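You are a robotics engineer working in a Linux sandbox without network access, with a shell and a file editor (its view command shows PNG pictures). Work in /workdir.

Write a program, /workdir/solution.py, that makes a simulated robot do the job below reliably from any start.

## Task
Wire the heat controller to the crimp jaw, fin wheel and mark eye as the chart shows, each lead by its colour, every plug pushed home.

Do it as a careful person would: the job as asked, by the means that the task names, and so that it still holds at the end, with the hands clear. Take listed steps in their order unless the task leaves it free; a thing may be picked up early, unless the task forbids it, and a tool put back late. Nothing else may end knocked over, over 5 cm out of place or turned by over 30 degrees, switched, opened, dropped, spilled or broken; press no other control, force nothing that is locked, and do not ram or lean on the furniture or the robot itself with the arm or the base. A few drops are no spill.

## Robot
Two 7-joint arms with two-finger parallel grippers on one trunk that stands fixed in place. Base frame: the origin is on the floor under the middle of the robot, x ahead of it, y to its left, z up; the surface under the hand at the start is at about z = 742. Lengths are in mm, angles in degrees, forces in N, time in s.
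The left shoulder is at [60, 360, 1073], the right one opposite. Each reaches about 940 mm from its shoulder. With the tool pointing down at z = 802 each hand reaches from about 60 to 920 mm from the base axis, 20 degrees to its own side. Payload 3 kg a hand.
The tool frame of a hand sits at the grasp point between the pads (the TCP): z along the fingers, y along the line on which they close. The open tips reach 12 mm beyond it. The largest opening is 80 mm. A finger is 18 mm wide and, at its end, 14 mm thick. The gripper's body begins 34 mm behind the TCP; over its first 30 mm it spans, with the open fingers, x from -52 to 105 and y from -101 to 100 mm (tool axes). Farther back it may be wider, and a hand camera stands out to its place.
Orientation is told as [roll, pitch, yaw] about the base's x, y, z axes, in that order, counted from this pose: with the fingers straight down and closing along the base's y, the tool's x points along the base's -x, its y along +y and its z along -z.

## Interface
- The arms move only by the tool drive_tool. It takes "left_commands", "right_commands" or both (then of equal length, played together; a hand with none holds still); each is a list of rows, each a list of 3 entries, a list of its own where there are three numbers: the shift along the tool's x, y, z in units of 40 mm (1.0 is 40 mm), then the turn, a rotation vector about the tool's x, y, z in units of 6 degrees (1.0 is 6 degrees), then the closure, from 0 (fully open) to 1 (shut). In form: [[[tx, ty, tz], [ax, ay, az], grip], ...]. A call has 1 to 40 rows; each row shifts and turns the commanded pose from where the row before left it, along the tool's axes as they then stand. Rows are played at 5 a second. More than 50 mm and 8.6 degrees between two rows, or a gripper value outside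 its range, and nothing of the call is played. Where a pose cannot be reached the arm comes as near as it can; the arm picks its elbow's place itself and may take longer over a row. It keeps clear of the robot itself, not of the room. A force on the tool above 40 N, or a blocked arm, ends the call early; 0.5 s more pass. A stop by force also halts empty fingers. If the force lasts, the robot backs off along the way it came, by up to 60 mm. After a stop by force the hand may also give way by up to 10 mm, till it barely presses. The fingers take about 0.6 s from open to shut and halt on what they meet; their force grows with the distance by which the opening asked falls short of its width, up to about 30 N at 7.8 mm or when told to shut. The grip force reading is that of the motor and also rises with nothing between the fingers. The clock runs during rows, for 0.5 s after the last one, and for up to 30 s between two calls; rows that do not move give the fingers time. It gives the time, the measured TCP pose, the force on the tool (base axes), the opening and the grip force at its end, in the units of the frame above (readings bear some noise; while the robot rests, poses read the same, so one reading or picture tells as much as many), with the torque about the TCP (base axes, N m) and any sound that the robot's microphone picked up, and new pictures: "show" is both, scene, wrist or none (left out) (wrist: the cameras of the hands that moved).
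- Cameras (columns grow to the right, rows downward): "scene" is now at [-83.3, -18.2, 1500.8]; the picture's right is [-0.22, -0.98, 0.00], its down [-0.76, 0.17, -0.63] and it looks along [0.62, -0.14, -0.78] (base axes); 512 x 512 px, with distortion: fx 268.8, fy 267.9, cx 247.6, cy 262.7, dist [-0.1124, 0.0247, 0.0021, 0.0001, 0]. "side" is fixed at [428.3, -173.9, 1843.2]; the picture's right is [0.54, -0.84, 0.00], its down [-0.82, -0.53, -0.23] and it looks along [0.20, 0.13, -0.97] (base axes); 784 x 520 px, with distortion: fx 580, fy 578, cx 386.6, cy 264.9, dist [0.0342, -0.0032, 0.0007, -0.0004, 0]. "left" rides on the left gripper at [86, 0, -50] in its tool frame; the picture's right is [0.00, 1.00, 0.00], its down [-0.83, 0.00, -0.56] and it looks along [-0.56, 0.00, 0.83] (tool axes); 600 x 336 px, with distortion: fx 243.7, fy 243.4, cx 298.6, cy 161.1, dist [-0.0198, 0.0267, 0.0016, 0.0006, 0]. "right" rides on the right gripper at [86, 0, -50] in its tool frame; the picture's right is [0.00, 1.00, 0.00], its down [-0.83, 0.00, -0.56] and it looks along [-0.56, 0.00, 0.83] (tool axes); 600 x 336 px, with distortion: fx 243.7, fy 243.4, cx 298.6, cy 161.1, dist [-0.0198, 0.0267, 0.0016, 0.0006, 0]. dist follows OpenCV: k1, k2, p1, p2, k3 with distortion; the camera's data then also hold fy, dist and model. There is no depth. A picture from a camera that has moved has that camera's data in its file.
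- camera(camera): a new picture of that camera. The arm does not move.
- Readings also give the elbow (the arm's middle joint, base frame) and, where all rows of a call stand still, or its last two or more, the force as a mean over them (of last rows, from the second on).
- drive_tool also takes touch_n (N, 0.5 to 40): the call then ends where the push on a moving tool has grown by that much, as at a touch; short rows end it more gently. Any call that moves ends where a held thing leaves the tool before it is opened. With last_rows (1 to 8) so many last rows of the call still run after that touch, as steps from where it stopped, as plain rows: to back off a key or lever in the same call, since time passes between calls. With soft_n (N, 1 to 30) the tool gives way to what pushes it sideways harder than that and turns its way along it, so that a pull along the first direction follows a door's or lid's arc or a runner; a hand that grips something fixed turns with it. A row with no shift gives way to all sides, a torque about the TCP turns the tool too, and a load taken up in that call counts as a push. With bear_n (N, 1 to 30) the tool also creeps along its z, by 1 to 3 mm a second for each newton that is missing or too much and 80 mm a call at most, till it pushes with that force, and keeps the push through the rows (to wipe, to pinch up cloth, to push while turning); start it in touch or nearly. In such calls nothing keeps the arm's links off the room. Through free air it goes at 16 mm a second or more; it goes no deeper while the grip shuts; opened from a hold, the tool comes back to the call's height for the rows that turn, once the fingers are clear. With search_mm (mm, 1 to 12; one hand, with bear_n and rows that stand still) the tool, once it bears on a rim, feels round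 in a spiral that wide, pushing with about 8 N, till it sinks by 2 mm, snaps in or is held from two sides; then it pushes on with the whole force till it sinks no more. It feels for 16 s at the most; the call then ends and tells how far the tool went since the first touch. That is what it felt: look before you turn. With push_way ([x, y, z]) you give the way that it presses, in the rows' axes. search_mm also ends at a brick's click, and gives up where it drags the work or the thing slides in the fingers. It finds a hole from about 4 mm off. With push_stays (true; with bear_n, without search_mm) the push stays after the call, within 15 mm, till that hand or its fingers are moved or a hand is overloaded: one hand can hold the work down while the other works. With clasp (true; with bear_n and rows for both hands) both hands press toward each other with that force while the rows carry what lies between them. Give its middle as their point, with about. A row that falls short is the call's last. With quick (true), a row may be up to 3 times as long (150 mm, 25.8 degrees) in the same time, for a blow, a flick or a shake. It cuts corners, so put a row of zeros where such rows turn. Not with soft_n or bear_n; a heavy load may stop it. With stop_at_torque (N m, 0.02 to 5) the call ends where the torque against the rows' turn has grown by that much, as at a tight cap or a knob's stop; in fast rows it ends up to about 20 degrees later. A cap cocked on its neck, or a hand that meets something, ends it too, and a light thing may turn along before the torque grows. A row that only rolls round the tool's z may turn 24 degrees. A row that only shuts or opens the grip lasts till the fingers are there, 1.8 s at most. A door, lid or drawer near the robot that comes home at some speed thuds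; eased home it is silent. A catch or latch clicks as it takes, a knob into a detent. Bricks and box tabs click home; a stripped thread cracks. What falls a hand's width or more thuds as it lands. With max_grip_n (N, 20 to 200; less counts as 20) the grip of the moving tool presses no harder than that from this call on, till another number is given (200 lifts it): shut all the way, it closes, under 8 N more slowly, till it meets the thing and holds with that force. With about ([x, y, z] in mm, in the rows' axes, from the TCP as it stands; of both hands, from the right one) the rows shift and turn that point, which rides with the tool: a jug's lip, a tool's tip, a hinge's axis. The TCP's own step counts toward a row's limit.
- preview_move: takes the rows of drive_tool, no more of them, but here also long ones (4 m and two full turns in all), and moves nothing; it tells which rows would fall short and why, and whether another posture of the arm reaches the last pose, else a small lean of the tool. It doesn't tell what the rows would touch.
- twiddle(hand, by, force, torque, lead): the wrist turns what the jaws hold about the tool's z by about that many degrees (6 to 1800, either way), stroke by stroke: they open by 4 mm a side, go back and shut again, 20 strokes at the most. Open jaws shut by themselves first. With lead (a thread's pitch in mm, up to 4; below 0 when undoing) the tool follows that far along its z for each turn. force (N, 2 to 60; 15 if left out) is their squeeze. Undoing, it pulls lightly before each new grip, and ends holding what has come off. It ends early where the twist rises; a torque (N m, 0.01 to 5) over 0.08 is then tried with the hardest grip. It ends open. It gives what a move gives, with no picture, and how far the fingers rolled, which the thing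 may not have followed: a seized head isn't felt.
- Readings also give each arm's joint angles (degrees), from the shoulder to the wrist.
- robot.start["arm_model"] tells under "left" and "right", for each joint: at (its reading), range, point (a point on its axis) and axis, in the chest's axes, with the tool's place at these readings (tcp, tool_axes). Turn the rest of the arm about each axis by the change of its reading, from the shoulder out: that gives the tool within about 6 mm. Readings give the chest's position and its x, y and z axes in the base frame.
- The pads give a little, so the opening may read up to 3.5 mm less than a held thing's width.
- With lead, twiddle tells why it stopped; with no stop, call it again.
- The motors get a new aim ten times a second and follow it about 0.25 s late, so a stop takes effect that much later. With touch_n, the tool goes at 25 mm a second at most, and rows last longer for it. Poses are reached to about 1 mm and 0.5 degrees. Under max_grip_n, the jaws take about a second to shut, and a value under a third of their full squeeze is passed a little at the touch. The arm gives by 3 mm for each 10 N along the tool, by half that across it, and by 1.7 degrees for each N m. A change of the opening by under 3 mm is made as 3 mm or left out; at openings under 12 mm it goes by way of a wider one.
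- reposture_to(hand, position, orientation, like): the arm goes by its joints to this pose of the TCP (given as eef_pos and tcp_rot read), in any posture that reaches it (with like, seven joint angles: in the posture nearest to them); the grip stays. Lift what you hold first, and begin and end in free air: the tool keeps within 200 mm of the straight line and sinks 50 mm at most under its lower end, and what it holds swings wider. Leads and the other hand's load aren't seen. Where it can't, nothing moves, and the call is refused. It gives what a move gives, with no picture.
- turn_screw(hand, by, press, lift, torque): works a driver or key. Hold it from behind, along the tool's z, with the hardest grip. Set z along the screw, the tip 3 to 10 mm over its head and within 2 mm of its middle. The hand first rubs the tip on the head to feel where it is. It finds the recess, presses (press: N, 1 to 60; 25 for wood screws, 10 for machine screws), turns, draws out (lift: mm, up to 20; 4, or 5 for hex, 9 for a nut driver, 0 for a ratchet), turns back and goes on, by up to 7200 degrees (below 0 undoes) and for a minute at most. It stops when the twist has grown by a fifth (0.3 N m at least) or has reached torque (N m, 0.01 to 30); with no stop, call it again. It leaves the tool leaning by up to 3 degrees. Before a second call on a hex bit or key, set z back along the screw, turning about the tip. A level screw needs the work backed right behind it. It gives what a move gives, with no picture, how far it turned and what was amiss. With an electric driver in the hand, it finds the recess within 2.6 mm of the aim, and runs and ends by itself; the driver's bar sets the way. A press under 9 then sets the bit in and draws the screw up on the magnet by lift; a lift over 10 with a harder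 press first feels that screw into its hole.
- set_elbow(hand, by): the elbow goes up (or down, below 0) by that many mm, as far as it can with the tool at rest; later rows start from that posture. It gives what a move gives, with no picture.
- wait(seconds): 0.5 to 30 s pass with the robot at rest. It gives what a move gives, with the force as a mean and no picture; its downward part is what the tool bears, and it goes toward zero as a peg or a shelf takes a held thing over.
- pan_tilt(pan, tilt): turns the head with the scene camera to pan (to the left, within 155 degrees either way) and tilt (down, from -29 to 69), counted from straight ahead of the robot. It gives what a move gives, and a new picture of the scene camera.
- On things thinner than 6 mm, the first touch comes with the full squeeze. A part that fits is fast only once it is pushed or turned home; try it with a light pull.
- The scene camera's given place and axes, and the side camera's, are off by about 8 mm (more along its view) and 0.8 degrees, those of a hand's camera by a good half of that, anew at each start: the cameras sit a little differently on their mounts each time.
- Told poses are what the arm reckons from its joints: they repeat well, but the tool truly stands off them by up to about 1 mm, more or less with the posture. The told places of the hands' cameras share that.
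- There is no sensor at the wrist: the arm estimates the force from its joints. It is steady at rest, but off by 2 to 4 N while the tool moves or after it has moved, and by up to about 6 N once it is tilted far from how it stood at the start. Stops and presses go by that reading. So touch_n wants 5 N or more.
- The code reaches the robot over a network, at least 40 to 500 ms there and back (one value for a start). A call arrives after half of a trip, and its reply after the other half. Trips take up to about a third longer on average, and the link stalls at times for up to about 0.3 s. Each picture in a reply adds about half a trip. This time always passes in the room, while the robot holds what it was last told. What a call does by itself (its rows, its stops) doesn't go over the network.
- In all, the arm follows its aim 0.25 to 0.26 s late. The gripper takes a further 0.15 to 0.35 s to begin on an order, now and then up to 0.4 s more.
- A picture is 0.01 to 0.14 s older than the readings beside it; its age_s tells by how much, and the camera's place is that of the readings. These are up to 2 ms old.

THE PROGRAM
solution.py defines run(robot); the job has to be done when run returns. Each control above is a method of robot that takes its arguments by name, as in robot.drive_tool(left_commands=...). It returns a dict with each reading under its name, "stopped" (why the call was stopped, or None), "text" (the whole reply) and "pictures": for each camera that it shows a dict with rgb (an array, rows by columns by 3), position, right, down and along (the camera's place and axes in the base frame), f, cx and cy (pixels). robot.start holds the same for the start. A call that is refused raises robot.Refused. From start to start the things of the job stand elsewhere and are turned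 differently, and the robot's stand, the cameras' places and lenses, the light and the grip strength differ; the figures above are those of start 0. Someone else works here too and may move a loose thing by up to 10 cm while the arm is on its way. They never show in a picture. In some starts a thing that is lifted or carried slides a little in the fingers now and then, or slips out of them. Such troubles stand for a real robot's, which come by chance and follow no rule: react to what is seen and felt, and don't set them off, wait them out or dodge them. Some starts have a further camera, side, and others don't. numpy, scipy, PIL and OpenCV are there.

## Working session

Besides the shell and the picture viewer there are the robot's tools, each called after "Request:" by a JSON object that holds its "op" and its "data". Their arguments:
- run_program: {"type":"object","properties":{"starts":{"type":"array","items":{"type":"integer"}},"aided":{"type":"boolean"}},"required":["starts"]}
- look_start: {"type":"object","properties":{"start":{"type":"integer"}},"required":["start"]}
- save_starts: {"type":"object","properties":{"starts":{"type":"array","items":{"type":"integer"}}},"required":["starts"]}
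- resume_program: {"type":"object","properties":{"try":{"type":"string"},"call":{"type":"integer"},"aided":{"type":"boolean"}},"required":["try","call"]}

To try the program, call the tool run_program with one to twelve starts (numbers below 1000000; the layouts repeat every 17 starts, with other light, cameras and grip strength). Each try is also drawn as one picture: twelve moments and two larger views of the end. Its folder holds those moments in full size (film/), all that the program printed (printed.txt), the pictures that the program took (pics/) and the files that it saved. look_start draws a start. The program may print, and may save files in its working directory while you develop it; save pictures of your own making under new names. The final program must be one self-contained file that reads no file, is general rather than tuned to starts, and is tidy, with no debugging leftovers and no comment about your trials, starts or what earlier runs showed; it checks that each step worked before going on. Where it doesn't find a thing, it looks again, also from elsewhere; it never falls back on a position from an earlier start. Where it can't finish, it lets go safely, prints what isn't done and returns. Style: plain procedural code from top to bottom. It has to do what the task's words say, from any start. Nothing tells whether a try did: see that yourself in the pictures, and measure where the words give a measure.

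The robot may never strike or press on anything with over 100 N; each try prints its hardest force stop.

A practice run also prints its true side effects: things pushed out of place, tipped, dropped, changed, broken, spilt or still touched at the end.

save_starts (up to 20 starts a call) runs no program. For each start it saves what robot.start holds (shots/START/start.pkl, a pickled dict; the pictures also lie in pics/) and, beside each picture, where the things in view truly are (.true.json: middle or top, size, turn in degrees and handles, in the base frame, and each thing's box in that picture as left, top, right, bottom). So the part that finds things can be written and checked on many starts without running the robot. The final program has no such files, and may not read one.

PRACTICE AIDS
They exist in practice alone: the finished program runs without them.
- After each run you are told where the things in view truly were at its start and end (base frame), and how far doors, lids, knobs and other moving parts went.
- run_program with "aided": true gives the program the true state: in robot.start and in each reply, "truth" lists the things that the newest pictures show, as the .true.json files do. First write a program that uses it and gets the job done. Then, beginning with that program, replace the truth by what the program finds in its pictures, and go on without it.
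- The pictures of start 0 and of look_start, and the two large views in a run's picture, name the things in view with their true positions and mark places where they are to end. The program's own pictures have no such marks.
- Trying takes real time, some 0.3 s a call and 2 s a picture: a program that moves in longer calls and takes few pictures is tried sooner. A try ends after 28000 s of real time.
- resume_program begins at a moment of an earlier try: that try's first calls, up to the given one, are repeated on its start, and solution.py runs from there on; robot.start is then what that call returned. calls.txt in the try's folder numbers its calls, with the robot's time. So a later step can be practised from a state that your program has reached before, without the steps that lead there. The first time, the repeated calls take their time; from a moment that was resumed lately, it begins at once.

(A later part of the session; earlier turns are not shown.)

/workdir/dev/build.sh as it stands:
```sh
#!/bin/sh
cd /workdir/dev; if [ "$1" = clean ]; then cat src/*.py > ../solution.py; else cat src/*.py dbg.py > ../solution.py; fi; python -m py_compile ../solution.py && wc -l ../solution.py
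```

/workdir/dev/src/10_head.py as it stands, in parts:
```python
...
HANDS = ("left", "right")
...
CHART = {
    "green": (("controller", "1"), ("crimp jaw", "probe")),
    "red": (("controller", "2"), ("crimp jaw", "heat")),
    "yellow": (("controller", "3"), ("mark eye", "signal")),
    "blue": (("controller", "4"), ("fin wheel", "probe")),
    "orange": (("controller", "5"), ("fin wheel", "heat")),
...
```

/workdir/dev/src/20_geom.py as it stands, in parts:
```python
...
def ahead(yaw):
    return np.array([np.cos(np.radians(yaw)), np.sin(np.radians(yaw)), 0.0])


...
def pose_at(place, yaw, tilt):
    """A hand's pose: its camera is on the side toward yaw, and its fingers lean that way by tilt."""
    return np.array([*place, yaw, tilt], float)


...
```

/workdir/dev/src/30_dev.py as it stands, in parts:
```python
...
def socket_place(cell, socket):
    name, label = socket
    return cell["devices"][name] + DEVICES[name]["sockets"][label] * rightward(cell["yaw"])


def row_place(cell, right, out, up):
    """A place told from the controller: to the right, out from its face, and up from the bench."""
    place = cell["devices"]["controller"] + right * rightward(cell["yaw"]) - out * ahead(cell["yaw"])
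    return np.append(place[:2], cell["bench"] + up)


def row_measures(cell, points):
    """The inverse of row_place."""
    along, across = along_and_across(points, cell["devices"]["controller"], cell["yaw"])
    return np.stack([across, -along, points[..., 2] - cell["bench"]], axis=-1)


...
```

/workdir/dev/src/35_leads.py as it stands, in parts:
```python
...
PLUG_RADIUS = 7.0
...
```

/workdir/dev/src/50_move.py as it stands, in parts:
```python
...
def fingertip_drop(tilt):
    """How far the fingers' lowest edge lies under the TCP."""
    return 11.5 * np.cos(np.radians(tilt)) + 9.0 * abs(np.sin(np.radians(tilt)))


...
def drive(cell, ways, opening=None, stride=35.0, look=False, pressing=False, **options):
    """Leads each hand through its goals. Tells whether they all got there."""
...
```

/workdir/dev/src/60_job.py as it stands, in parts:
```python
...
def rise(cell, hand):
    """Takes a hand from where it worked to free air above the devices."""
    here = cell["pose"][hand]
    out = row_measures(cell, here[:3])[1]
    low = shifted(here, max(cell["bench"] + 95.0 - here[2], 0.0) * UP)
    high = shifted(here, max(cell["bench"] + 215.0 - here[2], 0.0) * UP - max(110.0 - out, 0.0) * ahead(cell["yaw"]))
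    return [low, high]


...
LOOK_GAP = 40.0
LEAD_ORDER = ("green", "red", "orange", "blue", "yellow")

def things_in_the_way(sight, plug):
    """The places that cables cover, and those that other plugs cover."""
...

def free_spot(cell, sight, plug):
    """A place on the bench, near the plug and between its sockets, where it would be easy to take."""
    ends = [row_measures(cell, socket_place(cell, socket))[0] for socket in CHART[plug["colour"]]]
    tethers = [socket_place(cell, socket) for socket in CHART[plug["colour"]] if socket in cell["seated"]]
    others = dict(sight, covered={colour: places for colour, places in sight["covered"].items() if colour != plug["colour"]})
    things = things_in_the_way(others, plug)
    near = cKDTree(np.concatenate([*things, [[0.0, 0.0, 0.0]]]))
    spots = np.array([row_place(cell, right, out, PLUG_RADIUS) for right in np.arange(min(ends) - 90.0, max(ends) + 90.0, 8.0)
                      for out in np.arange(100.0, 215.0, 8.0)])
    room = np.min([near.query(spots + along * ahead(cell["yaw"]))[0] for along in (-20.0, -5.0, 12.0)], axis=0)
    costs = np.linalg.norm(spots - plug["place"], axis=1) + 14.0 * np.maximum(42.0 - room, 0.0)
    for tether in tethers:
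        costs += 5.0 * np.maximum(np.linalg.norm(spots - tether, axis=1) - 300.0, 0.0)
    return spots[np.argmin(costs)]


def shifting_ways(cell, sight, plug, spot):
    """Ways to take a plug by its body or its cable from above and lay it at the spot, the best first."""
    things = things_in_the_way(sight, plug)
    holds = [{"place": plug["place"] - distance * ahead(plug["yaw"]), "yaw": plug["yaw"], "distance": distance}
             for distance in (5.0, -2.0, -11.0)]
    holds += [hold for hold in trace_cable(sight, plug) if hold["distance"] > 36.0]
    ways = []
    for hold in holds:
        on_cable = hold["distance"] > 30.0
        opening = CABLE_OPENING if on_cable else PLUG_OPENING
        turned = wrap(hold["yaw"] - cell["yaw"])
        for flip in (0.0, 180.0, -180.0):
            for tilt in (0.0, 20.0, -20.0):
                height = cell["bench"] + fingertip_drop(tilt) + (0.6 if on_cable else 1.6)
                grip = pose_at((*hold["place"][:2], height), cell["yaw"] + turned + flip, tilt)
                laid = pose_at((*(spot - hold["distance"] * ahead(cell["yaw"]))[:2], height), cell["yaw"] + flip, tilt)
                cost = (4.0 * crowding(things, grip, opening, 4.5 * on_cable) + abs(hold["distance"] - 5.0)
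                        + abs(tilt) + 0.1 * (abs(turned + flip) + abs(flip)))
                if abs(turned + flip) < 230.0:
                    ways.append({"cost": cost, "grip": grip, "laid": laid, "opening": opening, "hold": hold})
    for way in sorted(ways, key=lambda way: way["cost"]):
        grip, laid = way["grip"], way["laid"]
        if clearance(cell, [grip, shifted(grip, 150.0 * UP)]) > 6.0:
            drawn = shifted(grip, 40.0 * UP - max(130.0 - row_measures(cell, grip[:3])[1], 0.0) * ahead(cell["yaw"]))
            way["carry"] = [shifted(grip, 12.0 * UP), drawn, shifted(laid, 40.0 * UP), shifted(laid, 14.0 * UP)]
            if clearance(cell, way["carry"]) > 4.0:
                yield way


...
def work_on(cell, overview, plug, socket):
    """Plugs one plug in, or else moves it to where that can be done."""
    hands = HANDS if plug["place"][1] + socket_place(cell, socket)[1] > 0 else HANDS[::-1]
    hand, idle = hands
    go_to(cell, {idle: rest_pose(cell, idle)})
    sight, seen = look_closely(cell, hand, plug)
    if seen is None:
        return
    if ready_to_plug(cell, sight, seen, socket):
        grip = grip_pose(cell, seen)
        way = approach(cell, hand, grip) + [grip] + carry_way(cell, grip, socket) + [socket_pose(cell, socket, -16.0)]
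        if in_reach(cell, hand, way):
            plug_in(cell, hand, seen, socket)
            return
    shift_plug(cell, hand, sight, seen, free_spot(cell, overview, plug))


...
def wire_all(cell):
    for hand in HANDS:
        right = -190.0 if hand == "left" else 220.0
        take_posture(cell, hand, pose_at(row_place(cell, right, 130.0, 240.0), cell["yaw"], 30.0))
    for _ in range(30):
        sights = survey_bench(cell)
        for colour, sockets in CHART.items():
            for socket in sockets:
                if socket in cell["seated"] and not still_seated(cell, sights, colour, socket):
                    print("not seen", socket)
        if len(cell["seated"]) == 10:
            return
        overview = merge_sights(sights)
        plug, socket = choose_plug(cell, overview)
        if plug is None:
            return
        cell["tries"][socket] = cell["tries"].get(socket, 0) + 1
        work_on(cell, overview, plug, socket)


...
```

View /workdir/dev/m1.png

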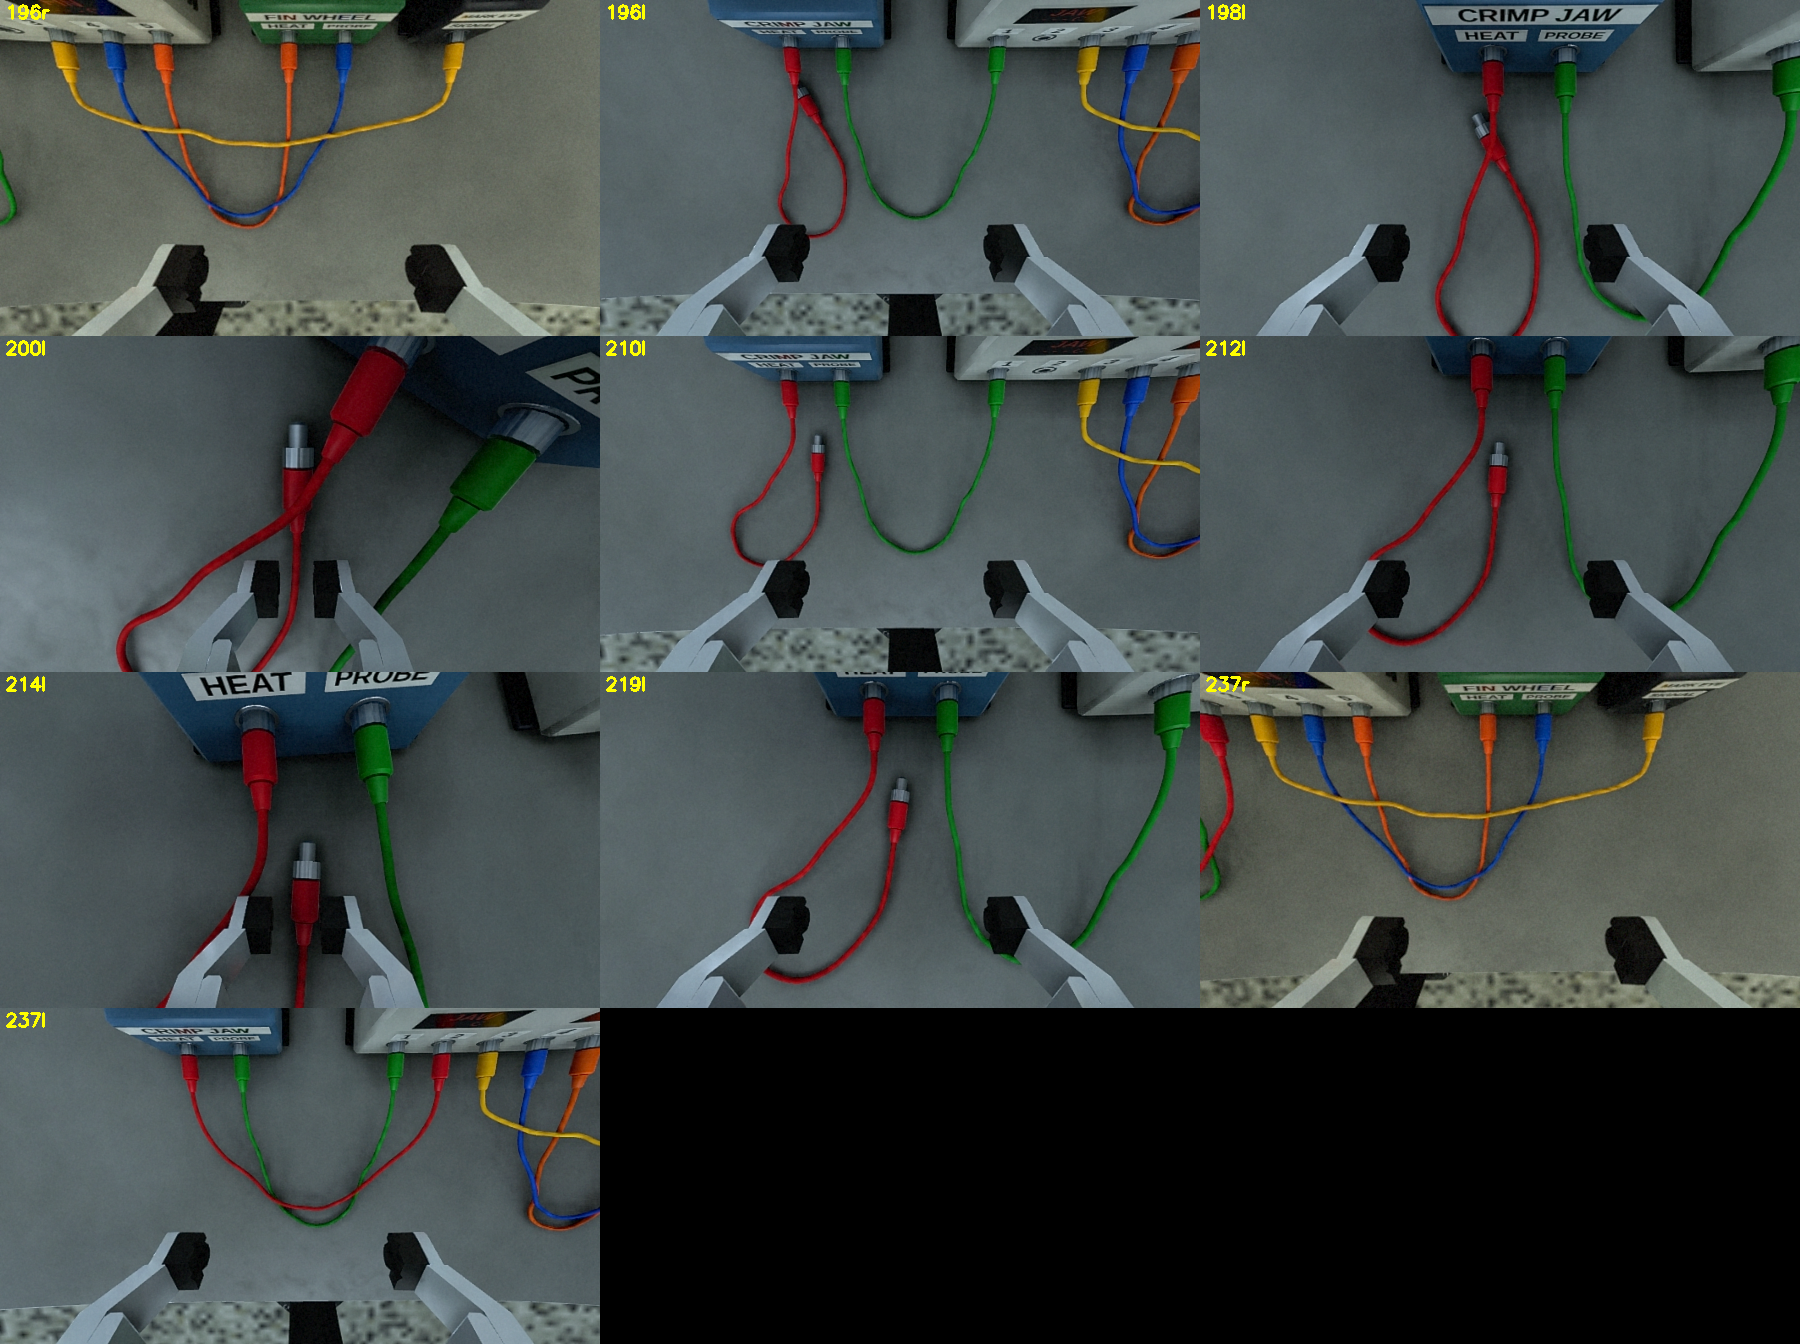

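```bash
cd /workdir/dev; python - <<'E'
s=open('src/60_job.py').read()
a=s.index('def free_spot'); b=s.index('def shifting_ways')
s=s[:a]+'''def free_spot(cell, sight, plug, socket):
    """A place on the bench where a plug would be easy to take: clear, in good reach, and on the way to its socket."""
    ends = [row_measures(cell, socket_place(cell, end))[0] for end in CHART[plug["colour"]]]
    others = dict(sight, covered={colour: places for colour, places in sight["covered"].items() if colour != plug["colour"]})
    near = cKDTree(np.concatenate([*things_in_the_way(others, plug), [[0.0, 0.0, 0.0]]]))
    spots = np.array([row_place(cell, right, out, PLUG_RADIUS) for right in np.arange(min(ends) - 130.0, max(ends) + 130.0, 8.0)
                      for out in np.arange(76.0, 215.0, 8.0)])
    room = np.min([near.query(spots + along * ahead(cell["yaw"]))[0] for along in (-20.0, -5.0, 12.0)], axis=0)
    target = socket_place(cell, socket) - 120.0 * ahead(cell["yaw"])
    costs = (np.linalg.norm(spots - plug["place"], axis=1) ** 2
             + 0.5 * cell["tries"][socket] * np.linalg.norm(spots - target, axis=1) ** 2) / 300.0
    costs += 12.0 * np.maximum(44.0 - room, 0.0) + 1.5 * np.maximum(110.0 - row_measures(cell, spots)[:, 1], 0.0)
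    costs += 4.0 * np.maximum(EASY_REACH - cKDTree(SHOULDERS).query(spots[:, :2])[0], 0.0)
    for end in cell["seated"].keys() & set(CHART[plug["colour"]]):
        costs += 4.0 * np.maximum(np.linalg.norm(spots - socket_place(cell, end), axis=1) - 330.0, 0.0)
    return spots[np.argmin(costs)]


'''+s[b:]
s=s.replace('''LEAD_ORDER = (''','''SHOULDERS = ((60.0, 360.0), (60.0, -360.0))
EASY_REACH = 570.0
LEAD_ORDER = (''')
s=s.replace('free_spot(cell, overview, plug))','free_spot(cell, overview, plug, socket))')
s=s.replace('''    here = cell["pose"][hand]
    low = pose_at((*here[:2], cell["bench"] + fingertip_drop(here[4]) + 2.0), *here[3:])
    drive(cell, {hand: [low]}, stride=4.0, touch_n=7.0)
''','''    here = cell["pose"][hand]
    if cell["reply"][hand + "_opening"] > 1.5:
        low = pose_at((*here[:2], cell["bench"] + fingertip_drop(here[4]) + 2.0), *here[3:])
        drive(cell, {hand: [low]}, stride=4.0, touch_n=7.0)
''')
s=s.replace('''    hands = HANDS if plug["place"][1] + socket_place(cell, socket)[1] > 0 else HANDS[::-1]
    hand, idle = hands
''','''    middle = (plug["place"][1] + socket_place(cell, socket)[1]) / 2
    swap = cell["tries"][socket] % 3 == 0 and abs(middle) < 150.0
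    hand, idle = HANDS if (middle > 0) != swap else HANDS[::-1]
''')
s=s.replace('for _ in range(30):','for _ in range(26):')
open('src/60_job.py','w').write(s)
E
./build.sh; cat > sm.py <<'E'
import sys,re,glob
# compact summary of anything unusual in traces
for f in sorted(glob.glob(f'/workdir/runs/{sys.argv[1]}*/trace.txt')):
    print('==',f.split('/')[-2])
    for i,l in enumerate(open(f)):
        l=l.strip(); 
        m=re.match(r'# (\d+) (\w+)',l)
        if 'REFUSED' in l or 'fall short' in l or 'out of reach' in l: print(i+1,re.sub(r'\(1 is at the shoulder\)|J\[.*?\]|F\[.*?\]|another posture.*','',l)[:170])
        elif m and 'stopped' in l and 'changed by as much' not in l: print(i+1,re.sub(r'J\[.*?\]','',l)[:220])
        elif 'heard' in l and 'heard: snap' not in l: print(i+1,l[:60],l[l.index('heard'):])
        elif re.match(r'< (take None|lower_fingers False|held_tip None|find_socket None|push_home False|insert False|take_posture False|find_devices False|choose_plug \[None)',l): print(i+1,l[:60])
        elif l.startswith('< take ') and not 12.5<float(l.split()[2])<14.2: print(i+1,l[:20])
        elif l.startswith('< held_tip') and not 32<float(l.split()[2])<37: print(i+1,l[:20])
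        elif l.startswith('< look_closely') and 'None]' in l: print(i+1,'look_closely None')
E
```

```text
1192 ../solution.py
```

Request:
{"op": "run_program", "data": {"starts": [0,1,3,5,7,11,12,13], "aided": true}}

```text
start 0: the program ran to its end; ended at 912 s after 409 calls; force stops 2, the hardest at 62 N; side effects: none; picture: runs/008_start0/film.png
truly, at the start (base frame, mm): green lead middle [587.0, 57.0, 745.0]; green plug middle [725.0, 96.0, 749.0], turned -95.0 degrees; green plug middle [687.0, -47.0, 749.0], turned -109.0 degrees; red lead middle [610.0, 168.0, 745.0]; red plug middle [710.0, 219.0, 749.0], turned -60.0 degrees; red plug middle [738.0, 198.0, 749.0], turned -101.0 degrees; yellow lead middle [558.0, -414.0, 745.0]; yellow plug middle [682.0, -351.0, 749.0], turned -78.0 degrees; yellow plug middle [683.0, -449.0, 749.0], turned -87.0 degrees; blue lead middle [536.0, -143.0, 745.0]; blue plug middle [667.0, -151.0, 749.0], turned -98.0 degrees; blue plug middle [646.0, -201.0, 749.0], turned -103.0 degrees; orange lead middle [461.0, -278.0, 745.0]; orange plug middle [569.0, -240.0, 749.0], turned -104.0 degrees; orange plug middle [598.0, -347.0, 749.0], turned -103.0 degrees
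truly, at the end (base frame, mm): green lead middle [614.0, 7.0, 769.0]; green plug middle [738.0, 94.0, 787.0], turned -94.0 degrees; green plug middle [726.0, -60.0, 787.0], turned -93.0 degrees; red lead middle [607.0, 70.0, 755.0]; red plug middle [743.0, 145.0, 787.0], turned -93.0 degrees; red plug middle [658.0, -98.0, 749.0], turned -177.0 degrees; yellow lead middle [573.0, -358.0, 758.0]; yellow plug middle [554.0, -137.0, 752.0], turned 4.0 degrees; yellow plug middle [695.0, -513.0, 787.0], turned -95.0 degrees; blue lead middle [603.0, -270.0, 768.0]; blue plug middle [718.0, -194.0, 786.0], turned -95.0 degrees; blue plug middle [702.0, -409.0, 786.0], turned -96.0 degrees; orange lead middle [491.0, -203.0, 745.0]; orange plug middle [582.0, -174.0, 749.0], turned -114.0 degrees; orange plug middle [640.0, -254.0, 749.0], turned -100.0 degrees
Not done: the red lead is not plugged into controller 2.
Not done: the yellow lead is not plugged into controller 3.
Not done: the orange lead is not plugged into controller 5.
Not done: the orange lead is not plugged into fin wheel heat.
6 seated; pl:gL+ pl:gR+ pl:oR- pl:bR+ pl:bR+ sh:rL+ pl:rL- sh:oR+ pl:oR- sh:rR+ pl:rL- sh:oR+ sh:rL- sh:yR+ sh:yR+ sh:yR+ sh:yR- pl:yR+ sh:oR+ pl:oR- sh:rL+ pl:rL+ sh:rR- pl:oR- pl:oR- sh:yL-

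start 1: the program ran to its end; ended at 716 s after 358 calls; force stops 1, the hardest at 40 N; side effects: none; picture: runs/008_start1/film.png
truly, at the start (base frame, mm): green lead middle [505.0, 38.0, 737.0]; green plug middle [642.0, 85.0, 741.0], turned -94.0 degrees; green plug middle [607.0, -70.0, 741.0], turned -117.0 degrees; red lead middle [596.0, 331.0, 737.0]; red plug middle [741.0, 391.0, 741.0], turned -79.0 degrees; red plug middle [693.0, 244.0, 741.0], turned -93.0 degrees; yellow lead middle [482.0, -285.0, 737.0]; yellow plug middle [584.0, -237.0, 741.0], turned -103.0 degrees; yellow plug middle [626.0, -336.0, 741.0], turned -96.0 degrees; blue lead middle [617.0, 14.0, 737.0]; blue plug middle [741.0, 58.0, 741.0], turned -88.0 degrees; blue plug middle [744.0, -22.0, 741.0], turned -88.0 degrees; orange lead middle [582.0, -206.0, 737.0]; orange plug middle [712.0, -218.0, 741.0], turned -117.0 degrees; orange plug middle [689.0, -251.0, 741.0], turned -81.0 degrees
truly, at the end (base frame, mm): green lead middle [660.0, 110.0, 755.0]; green plug middle [788.0, 172.0, 778.0], turned -97.0 degrees; green plug middle [770.0, 19.0, 778.0], turned -97.0 degrees; red lead middle [672.0, 115.0, 761.0]; red plug middle [795.0, 223.0, 778.0], turned -97.0 degrees; red plug middle [765.0, -26.0, 778.0], turned -97.0 degrees; yellow lead middle [630.0, -254.0, 764.0]; yellow plug middle [701.0, -76.0, 742.0], turned -54.0 degrees; yellow plug middle [716.0, -432.0, 779.0], turned -99.0 degrees; blue lead middle [630.0, -217.0, 756.0]; blue plug middle [754.0, -116.0, 778.0], turned -95.0 degrees; blue plug middle [729.0, -330.0, 779.0], turned -97.0 degrees; orange lead middle [627.0, -205.0, 762.0]; orange plug middle [748.0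, -160.0, 778.0], turned -96.0 degrees; orange plug middle [734.0, -278.0, 778.0], turned -97.0 degrees
Not done: the yellow lead is not plugged into controller 3.
9 seated; pl:gL+ pl:gR+ pl:rL+ pl:oR+ pl:oR+ pl:bR- pl:yR+ pl:yR- pl:bR+ sh:bR+ pl:bR+ sh:yR- sh:yL- sh:yR- pl:yR- sh:yL- sh:rL+ pl:rL+ sh:yR-

start 3: the program ran to its end; ended at 750 s after 289 calls; force stops 0; side effects: none; picture: runs/008_start3/film.png
truly, at the start (base frame, mm): green lead middle [647.0, -57.0, 746.0]; green plug middle [791.0, -54.0, 750.0], turned -111.0 degrees; green plug middle [736.0, -146.0, 750.0], turned -96.0 degrees; red lead middle [704.0, 233.0, 746.0]; red plug middle [842.0, 162.0, 750.0], turned -125.0 degrees; red plug middle [720.0, 112.0, 750.0], turned -140.0 degrees; yellow lead middle [492.0, -525.0, 748.0]; yellow plug middle [598.0, -505.0, 751.0], turned -124.0 degrees; yellow plug middle [616.0, -619.0, 750.0], turned -108.0 degrees; blue lead middle [582.0, -240.0, 746.0]; blue plug middle [695.0, -242.0, 750.0], turned -110.0 degrees; blue plug middle [716.0, -265.0, 750.0], turned -90.0 degrees; orange lead middle [549.0, -405.0, 748.0]; orange plug middle [671.0, -310.0, 750.0], turned -66.0 degrees; orange plug middle [666.0, -443.0, 750.0], turned -91.0 degrees
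truly, at the end (base frame, mm): green lead middle [660.0, -48.0, 767.0]; green plug middle [790.0, 7.0, 789.0], turned -98.0 degrees; green plug middle [767.0, -145.0, 788.0], turned -98.0 degrees; red lead middle [654.0, 67.0, 756.0]; red plug middle [796.0, 59.0, 788.0], turned -99.0 degrees; red plug middle [747.0, 62.0, 750.0], turned -64.0 degrees; yellow lead middle [660.0, -404.0, 778.0]; yellow plug middle [754.0, -235.0, 788.0], turned -96.0 degrees; yellow plug middle [702.0, -595.0, 788.0], turned -100.0 degrees; blue lead middle [620.0, -369.0, 769.0]; blue plug middle [748.0, -279.0, 788.0], turned -98.0 degrees; blue plug middle [718.0, -493.0, 788.0], turned -98.0 degrees; orange lead middle [613.0, -379.0, 764.0]; orange plug middle [741.0, -323.0, 788.0], turned -98.0 degrees; orange plug middle [725.0, -441.0, 788.0], turned -98.0 degrees
Not done: the red lead is not plugged into controller 2.
9 seated; pl:gR+ pl:rL+ pl:oR+ pl:oR+ pl:yR+ pl:yR+ sh:gR+ pl:gR+ sh:bR+ pl:bR+ sh:bR+ sh:bR+ pl:bR+

start 5: the program ran to its end; ended at 939 s after 415 calls; force stops 0; side effects: none; picture: runs/008_start5/film.png
truly, at the start (base frame, mm): green lead middle [617.0, -11.0, 734.0]; green plug middle [758.0, 12.0, 738.0], turned -94.0 degrees; green plug middle [723.0, -70.0, 738.0], turned -91.0 degrees; red lead middle [743.0, 205.0, 734.0]; red plug middle [857.0, 140.0, 738.0], turned -151.0 degrees; red plug middle [778.0, 71.0, 738.0], turned -141.0 degrees; yellow lead middle [426.0, -350.0, 734.0]; yellow plug middle [565.0, -317.0, 738.0], turned -103.0 degrees; yellow plug middle [534.0, -419.0, 738.0], turned -94.0 degrees; blue lead middle [561.0, -39.0, 735.0]; blue plug middle [692.0, -115.0, 738.0], turned -126.0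 degrees; blue plug middle [546.0, -175.0, 738.0], turned -170.0 degrees; orange lead middle [473.0, -352.0, 734.0]; orange plug middle [578.0, -272.0, 738.0], turned -70.0 degrees; orange plug middle [605.0, -347.0, 738.0], turned -70.0 degrees
truly, at the end (base frame, mm): green lead middle [646.0, -41.0, 751.0]; green plug middle [779.0, 2.0, 775.0], turned -104.0 degrees; green plug middle [742.0, -147.0, 775.0], turned -104.0 degrees; red lead middle [664.0, -29.0, 757.0]; red plug middle [793.0, 53.0, 775.0], turned -105.0 degrees; red plug middle [731.0, -190.0, 775.0], turned -106.0 degrees; yellow lead middle [570.0, -330.0, 747.0]; yellow plug middle [719.0, -234.0, 775.0], turned -103.0 degrees; yellow plug middle [588.0, -524.0, 738.0], turned -153.0 degrees; blue lead middle [571.0, -357.0, 752.0]; blue plug middle [709.0, -278.0, 775.0], turned -104.0 degrees; blue plug middle [654.0, -486.0, 774.0], turned -105.0 degrees; orange lead middle [565.0, -348.0, 749.0]; orange plug middle [697.0, -321.0, 775.0], turned -104.0 degrees; orange plug middle [667.0, -436.0, 774.0], turned -105.0 degrees
Not done: the yellow lead is not plugged into mark eye signal.
9 seated; pl:gL+ pl:gR+ sh:rL+ pl:rR+ pl:oR+ pl:oR+ pl:bR+ sh:yR+ sh:yR+ sh:yR+ sh:bR+ sh:bR+ pl:bR+ sh:rL+ pl:rR+ pl:yR+ pl:yR- sh:yR+ sh:yR- sh:yR- sh:yR- sh:yR- sh:yR- sh:yR- sh:yR- sh:yR-

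start 7: the program ran to its end; ended at 705 s after 342 calls; force stops 1, the hardest at 40 N; side effects: none; picture: runs/008_start7/film.png
truly, at the start (base frame, mm): green lead middle [633.0, -34.0, 743.0]; green plug middle [756.0, 10.0, 747.0], turned -78.0 degrees; green plug middle [754.0, -109.0, 747.0], turned -109.0 degrees; red lead middle [649.0, 116.0, 743.0]; red plug middle [717.0, 210.0, 747.0], turned -59.0 degrees; red plug middle [780.0, 173.0, 747.0], turned -54.0 degrees; yellow lead middle [525.0, -426.0, 743.0]; yellow plug middle [661.0, -506.0, 747.0], turned -129.0 degrees; yellow plug middle [528.0, -547.0, 747.0], turned -145.0 degrees; blue lead middle [566.0, -219.0, 746.0]; blue plug middle [681.0, -126.0, 747.0], turned -67.0 degrees; blue plug middle [672.0, -225.0, 749.0], turned -58.0 degrees; orange lead middle [513.0, -307.0, 743.0]; orange plug middle [637.0, -285.0, 747.0], turned -105.0 degrees; orange plug middle [637.0, -350.0, 747.0], turned -78.0 degrees
truly, at the end (base frame, mm): green lead middle [657.0, -6.0, 762.0]; green plug middle [785.0, 55.0, 785.0], turned -96.0 degrees; green plug middle [768.0, -98.0, 784.0], turned -96.0 degrees; red lead middle [648.0, 129.0, 753.0]; red plug middle [790.0, 107.0, 784.0], turned -96.0 degrees; red plug middle [737.0, 110.0, 747.0], turned -75.0 degrees; yellow lead middle [646.0, -384.0, 776.0]; yellow plug middle [721.0, -551.0, 785.0], turned -97.0 degrees; yellow plug middle [523.0, -294.0, 749.0], turned 114.0 degrees; blue lead middle [578.0, -273.0, 761.0]; blue plug middle [755.0, -233.0, 784.0], turned -96.0 degrees; blue plug middle [416.0, -236.0, 740.0], turned -122.0 degrees; orange lead middle [624.0, -313.0, 772.0]; orange plug middle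 [749.0, -278.0, 784.0], turned -95.0 degrees; orange plug middle [737.0, -396.0, 784.0], turned -96.0 degrees
Not done: the red lead is not plugged into controller 2.
Not done: the yellow lead is not plugged into controller 3.
Not done: the blue lead is not plugged into fin wheel probe.
7 seated; pl:gR+ pl:rL+ pl:oR+ pl:oR+ pl:bR+ pl:yR+ sh:yR+ sh:gL+ pl:gL+ sh:rL+ sh:bR- sh:rR- sh:bR+ sh:rL- sh:yR+ sh:rR- sh:bR- sh:rR- sh:bR- sh:rL- sh:bR- sh:rR- sh:bR-

start 11: the program ran to its end; ended at 552 s after 257 calls; force stops 0; side effects: loom yellow lead is still touched; picture: runs/008_start11/film.png
truly, at the start (base frame, mm): green lead middle [451.0, -110.0, 738.0]; green plug middle [589.0, -68.0, 741.0], turned -77.0 degrees; green plug middle [560.0, -173.0, 741.0], turned -94.0 degrees; red lead middle [498.0, 31.0, 737.0]; red plug middle [623.0, 49.0, 741.0], turned -105.0 degrees; red plug middle [622.0, -16.0, 741.0], turned -90.0 degrees; yellow lead middle [446.0, -514.0, 737.0]; yellow plug middle [567.0, -437.0, 741.0], turned -70.0 degrees; yellow plug middle [564.0, -523.0, 741.0], turned -66.0 degrees; blue lead middle [554.0, -135.0, 740.0]; blue plug middle [692.0, -122.0, 741.0], turned -136.0 degrees; blue plug middle [634.0, -177.0, 741.0], turned -137.0 degrees; orange lead middle [407.0, -191.0, 736.0]; orange plug middle [538.0, -211.0, 741.0], turned -115.0 degrees; orange plug middle [502.0, -282.0, 741.0], turned -121.0 degrees
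truly, at the end (base frame, mm): green lead middle [594.0, -134.0, 754.0]; green plug middle [742.0, -114.0, 779.0], turned -104.0 degrees; green plug middle [623.0, -294.0, 747.0], turned -157.0 degrees; red lead middle [685.0, -10.0, 767.0]; red plug middle [790.0, 86.0, 779.0], turned -104.0 degrees; red plug middle [731.0, -158.0, 780.0], turned -104.0 degrees; yellow lead middle [507.0, -481.0, 876.0]; yellow plug middle [588.0, -436.0, 985.0], turned -109.0 degrees; yellow plug middle [631.0, -556.0, 779.0], turned -104.0 degrees; blue lead middle [572.0, -335.0, 757.0]; blue plug middle [708.0, -245.0, 779.0], turned -104.0 degrees; blue plug middle [657.0, -454.0, 779.0], turned -106.0 degrees; orange lead middle [566.0, -318.0, 753.0]; orange plug middle [698.0, -289.0, 779.0], turned -104.0 degrees; orange plug middle [669.0, -404.0, 779.0], turned -104.0 degrees
Not done: the green lead is not plugged into crimp jaw probe.
Not done: the yellow lead is not plugged into controller 3.
8 seated; pl:gR- pl:rL+ pl:rR+ pl:oR+ pl:gR+ sh:oR+ pl:bR+ pl:bR+ pl:yR+ sh:gR- sh:oR+ pl:oR+ sh:yR+ sh:gL-

start 12: the program ran to its end; ended at 698 s after 338 calls; force stops 2, the hardest at 52 N; side effects: none; picture: runs/008_start12/film.png
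truly, at the start (base frame, mm): green lead middle [449.0, 93.0, 752.0]; green plug middle [544.0, 90.0, 756.0], turned -108.0 degrees; green plug middle [587.0, 92.0, 757.0], turned -119.0 degrees; red lead middle [569.0, 418.0, 752.0]; red plug middle [720.0, 401.0, 756.0], turned -129.0 degrees; red plug middle [611.0, 288.0, 756.0], turned -119.0 degrees; yellow lead middle [523.0, -239.0, 752.0]; yellow plug middle [668.0, -205.0, 756.0], turned -93.0 degrees; yellow plug middle [614.0, -346.0, 756.0], turned -117.0 degrees; blue lead middle [581.0, 72.0, 752.0]; blue plug middle [684.0, 131.0, 756.0], turned -90.0 degrees; blue plug middle [724.0, 33.0, 756.0], turned -91.0 degrees; orange lead middle [582.0, -36.0, 752.0]; orange plug middle [702.0, -74.0, 756.0], turned -126.0 degrees; orange plug middle [684.0, -118.0, 756.0], turned -120.0 degrees
truly, at the end (base frame, mm): green lead middle [522.0, 227.0, 756.0]; green plug middle [625.0, 160.0, 759.0], turned -145.0 degrees; green plug middle [585.0, 151.0, 757.0], turned 176.0 degrees; red lead middle [640.0, 203.0, 771.0]; red plug middle [748.0, 321.0, 794.0], turned -90.0 degrees; yellow lead middle [650.0, -178.0, 780.0]; yellow plug middle [699.0, 25.0, 766.0], turned -49.0 degrees; yellow plug middle [743.0, -340.0, 793.0], turned -91.0 degrees; blue lead middle [655.0, 62.0, 767.0]; blue plug middle [745.0, -20.0, 794.0], turned -91.0 degrees; blue plug middle [731.0, 2.0, 757.0], turned -112.0 degrees; orange lead middle [624.0, -128.0, 768.0]; orange plug middle [745.0, -66.0, 793.0], turned -90.0 degrees; orange plug middle [744.0, -184.0, 794.0], turned -90.0 degrees
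Not done: the green lead is not plugged into controller 1.
Not done: the green lead is not plugged into crimp jaw probe.
Not done: the yellow lead is not plugged into controller 3.
Not done: the blue lead is not plugged into fin wheel probe.
6 seated; pl:rL+ pl:rL+ pl:oR- pl:oR- pl:bL+ pl:yR+ pl:oR+ pl:yR- pl:oR+ sh:gL+ sh:bR- sh:gL+ sh:gR+ sh:bR- sh:yL- sh:bL- sh:yR- sh:bR- sh:yL- sh:bR- sh:yL- sh:bL- sh:gL+ sh:gL+ sh:gL+ sh:gL+

start 13: the program ran to its end; ended at 849 s after 360 calls; force stops 0; side effects: none; picture: runs/008_start13/film.png
truly, at the start (base frame, mm): green lead middle [525.0, -140.0, 751.0]; green plug middle [634.0, -128.0, 755.0], turned -111.0 degrees; green plug middle [660.0, -164.0, 755.0], turned -81.0 degrees; red lead middle [615.0, 16.0, 751.0]; red plug middle [711.0, 107.0, 755.0], turned -65.0 degrees; red plug middle [751.0, 17.0, 755.0], turned -87.0 degrees; yellow lead middle [430.0, -545.0, 751.0]; yellow plug middle [569.0, -478.0, 755.0], turned -77.0 degrees; yellow plug middle [536.0, -623.0, 755.0], turned -90.0 degrees; blue lead middle [530.0, -248.0, 751.0]; blue plug middle [657.0, -260.0, 755.0], turned -109.0 degrees; blue plug middle [644.0, -311.0, 755.0], turned -105.0 degrees; orange lead middle [506.0, -405.0, 751.0]; orange plug middle [629.0, -431.0, 755.0], turned -111.0 degrees; orange plug middle [622.0, -453.0, 755.0], turned -104.0 degrees
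truly, at the end (base frame, mm): green lead middle [642.0, -89.0, 772.0]; green plug middle [774.0, -38.0, 793.0], turned -101.0 degrees; green plug middle [746.0, -189.0, 793.0], turned -101.0 degrees; red lead middle [652.0, 4.0, 762.0]; red plug middle [784.0, 13.0, 793.0], turned -101.0 degrees; red plug middle [758.0, 16.0, 755.0], turned -76.0 degrees; yellow lead middle [626.0, -445.0, 785.0]; yellow plug middle [728.0, -278.0, 793.0], turned -99.0 degrees; yellow plug middle [660.0, -635.0, 793.0], turned -103.0 degrees; blue lead middle [565.0, -451.0, 771.0]; blue plug middle [720.0, -322.0, 793.0], turned -100.0 degrees; blue plug middle [546.0, -587.0, 756.0], turned 64.0 degrees; orange lead middle [579.0, -402.0, 770.0]; orange plug middle [711.0, -366.0, 792.0], turned -101.0 degrees; orange plug middle [689.0, -482.0, 792.0], turned -101.0 degrees
Not done: the red lead is not plugged into controller 2.
Not done: the blue lead is not plugged into fin wheel probe.
8 seated; pl:gR+ pl:gR- pl:rL+ pl:gR+ pl:bR+ pl:yR+ pl:yR+ sh:oR+ pl:oR- pl:oR+ pl:oR+ sh:bR+ pl:bR- sh:bR+ sh:bR+ sh:bR+ sh:bR+ sh:bR+ sh:bR+ sh:bR+
```

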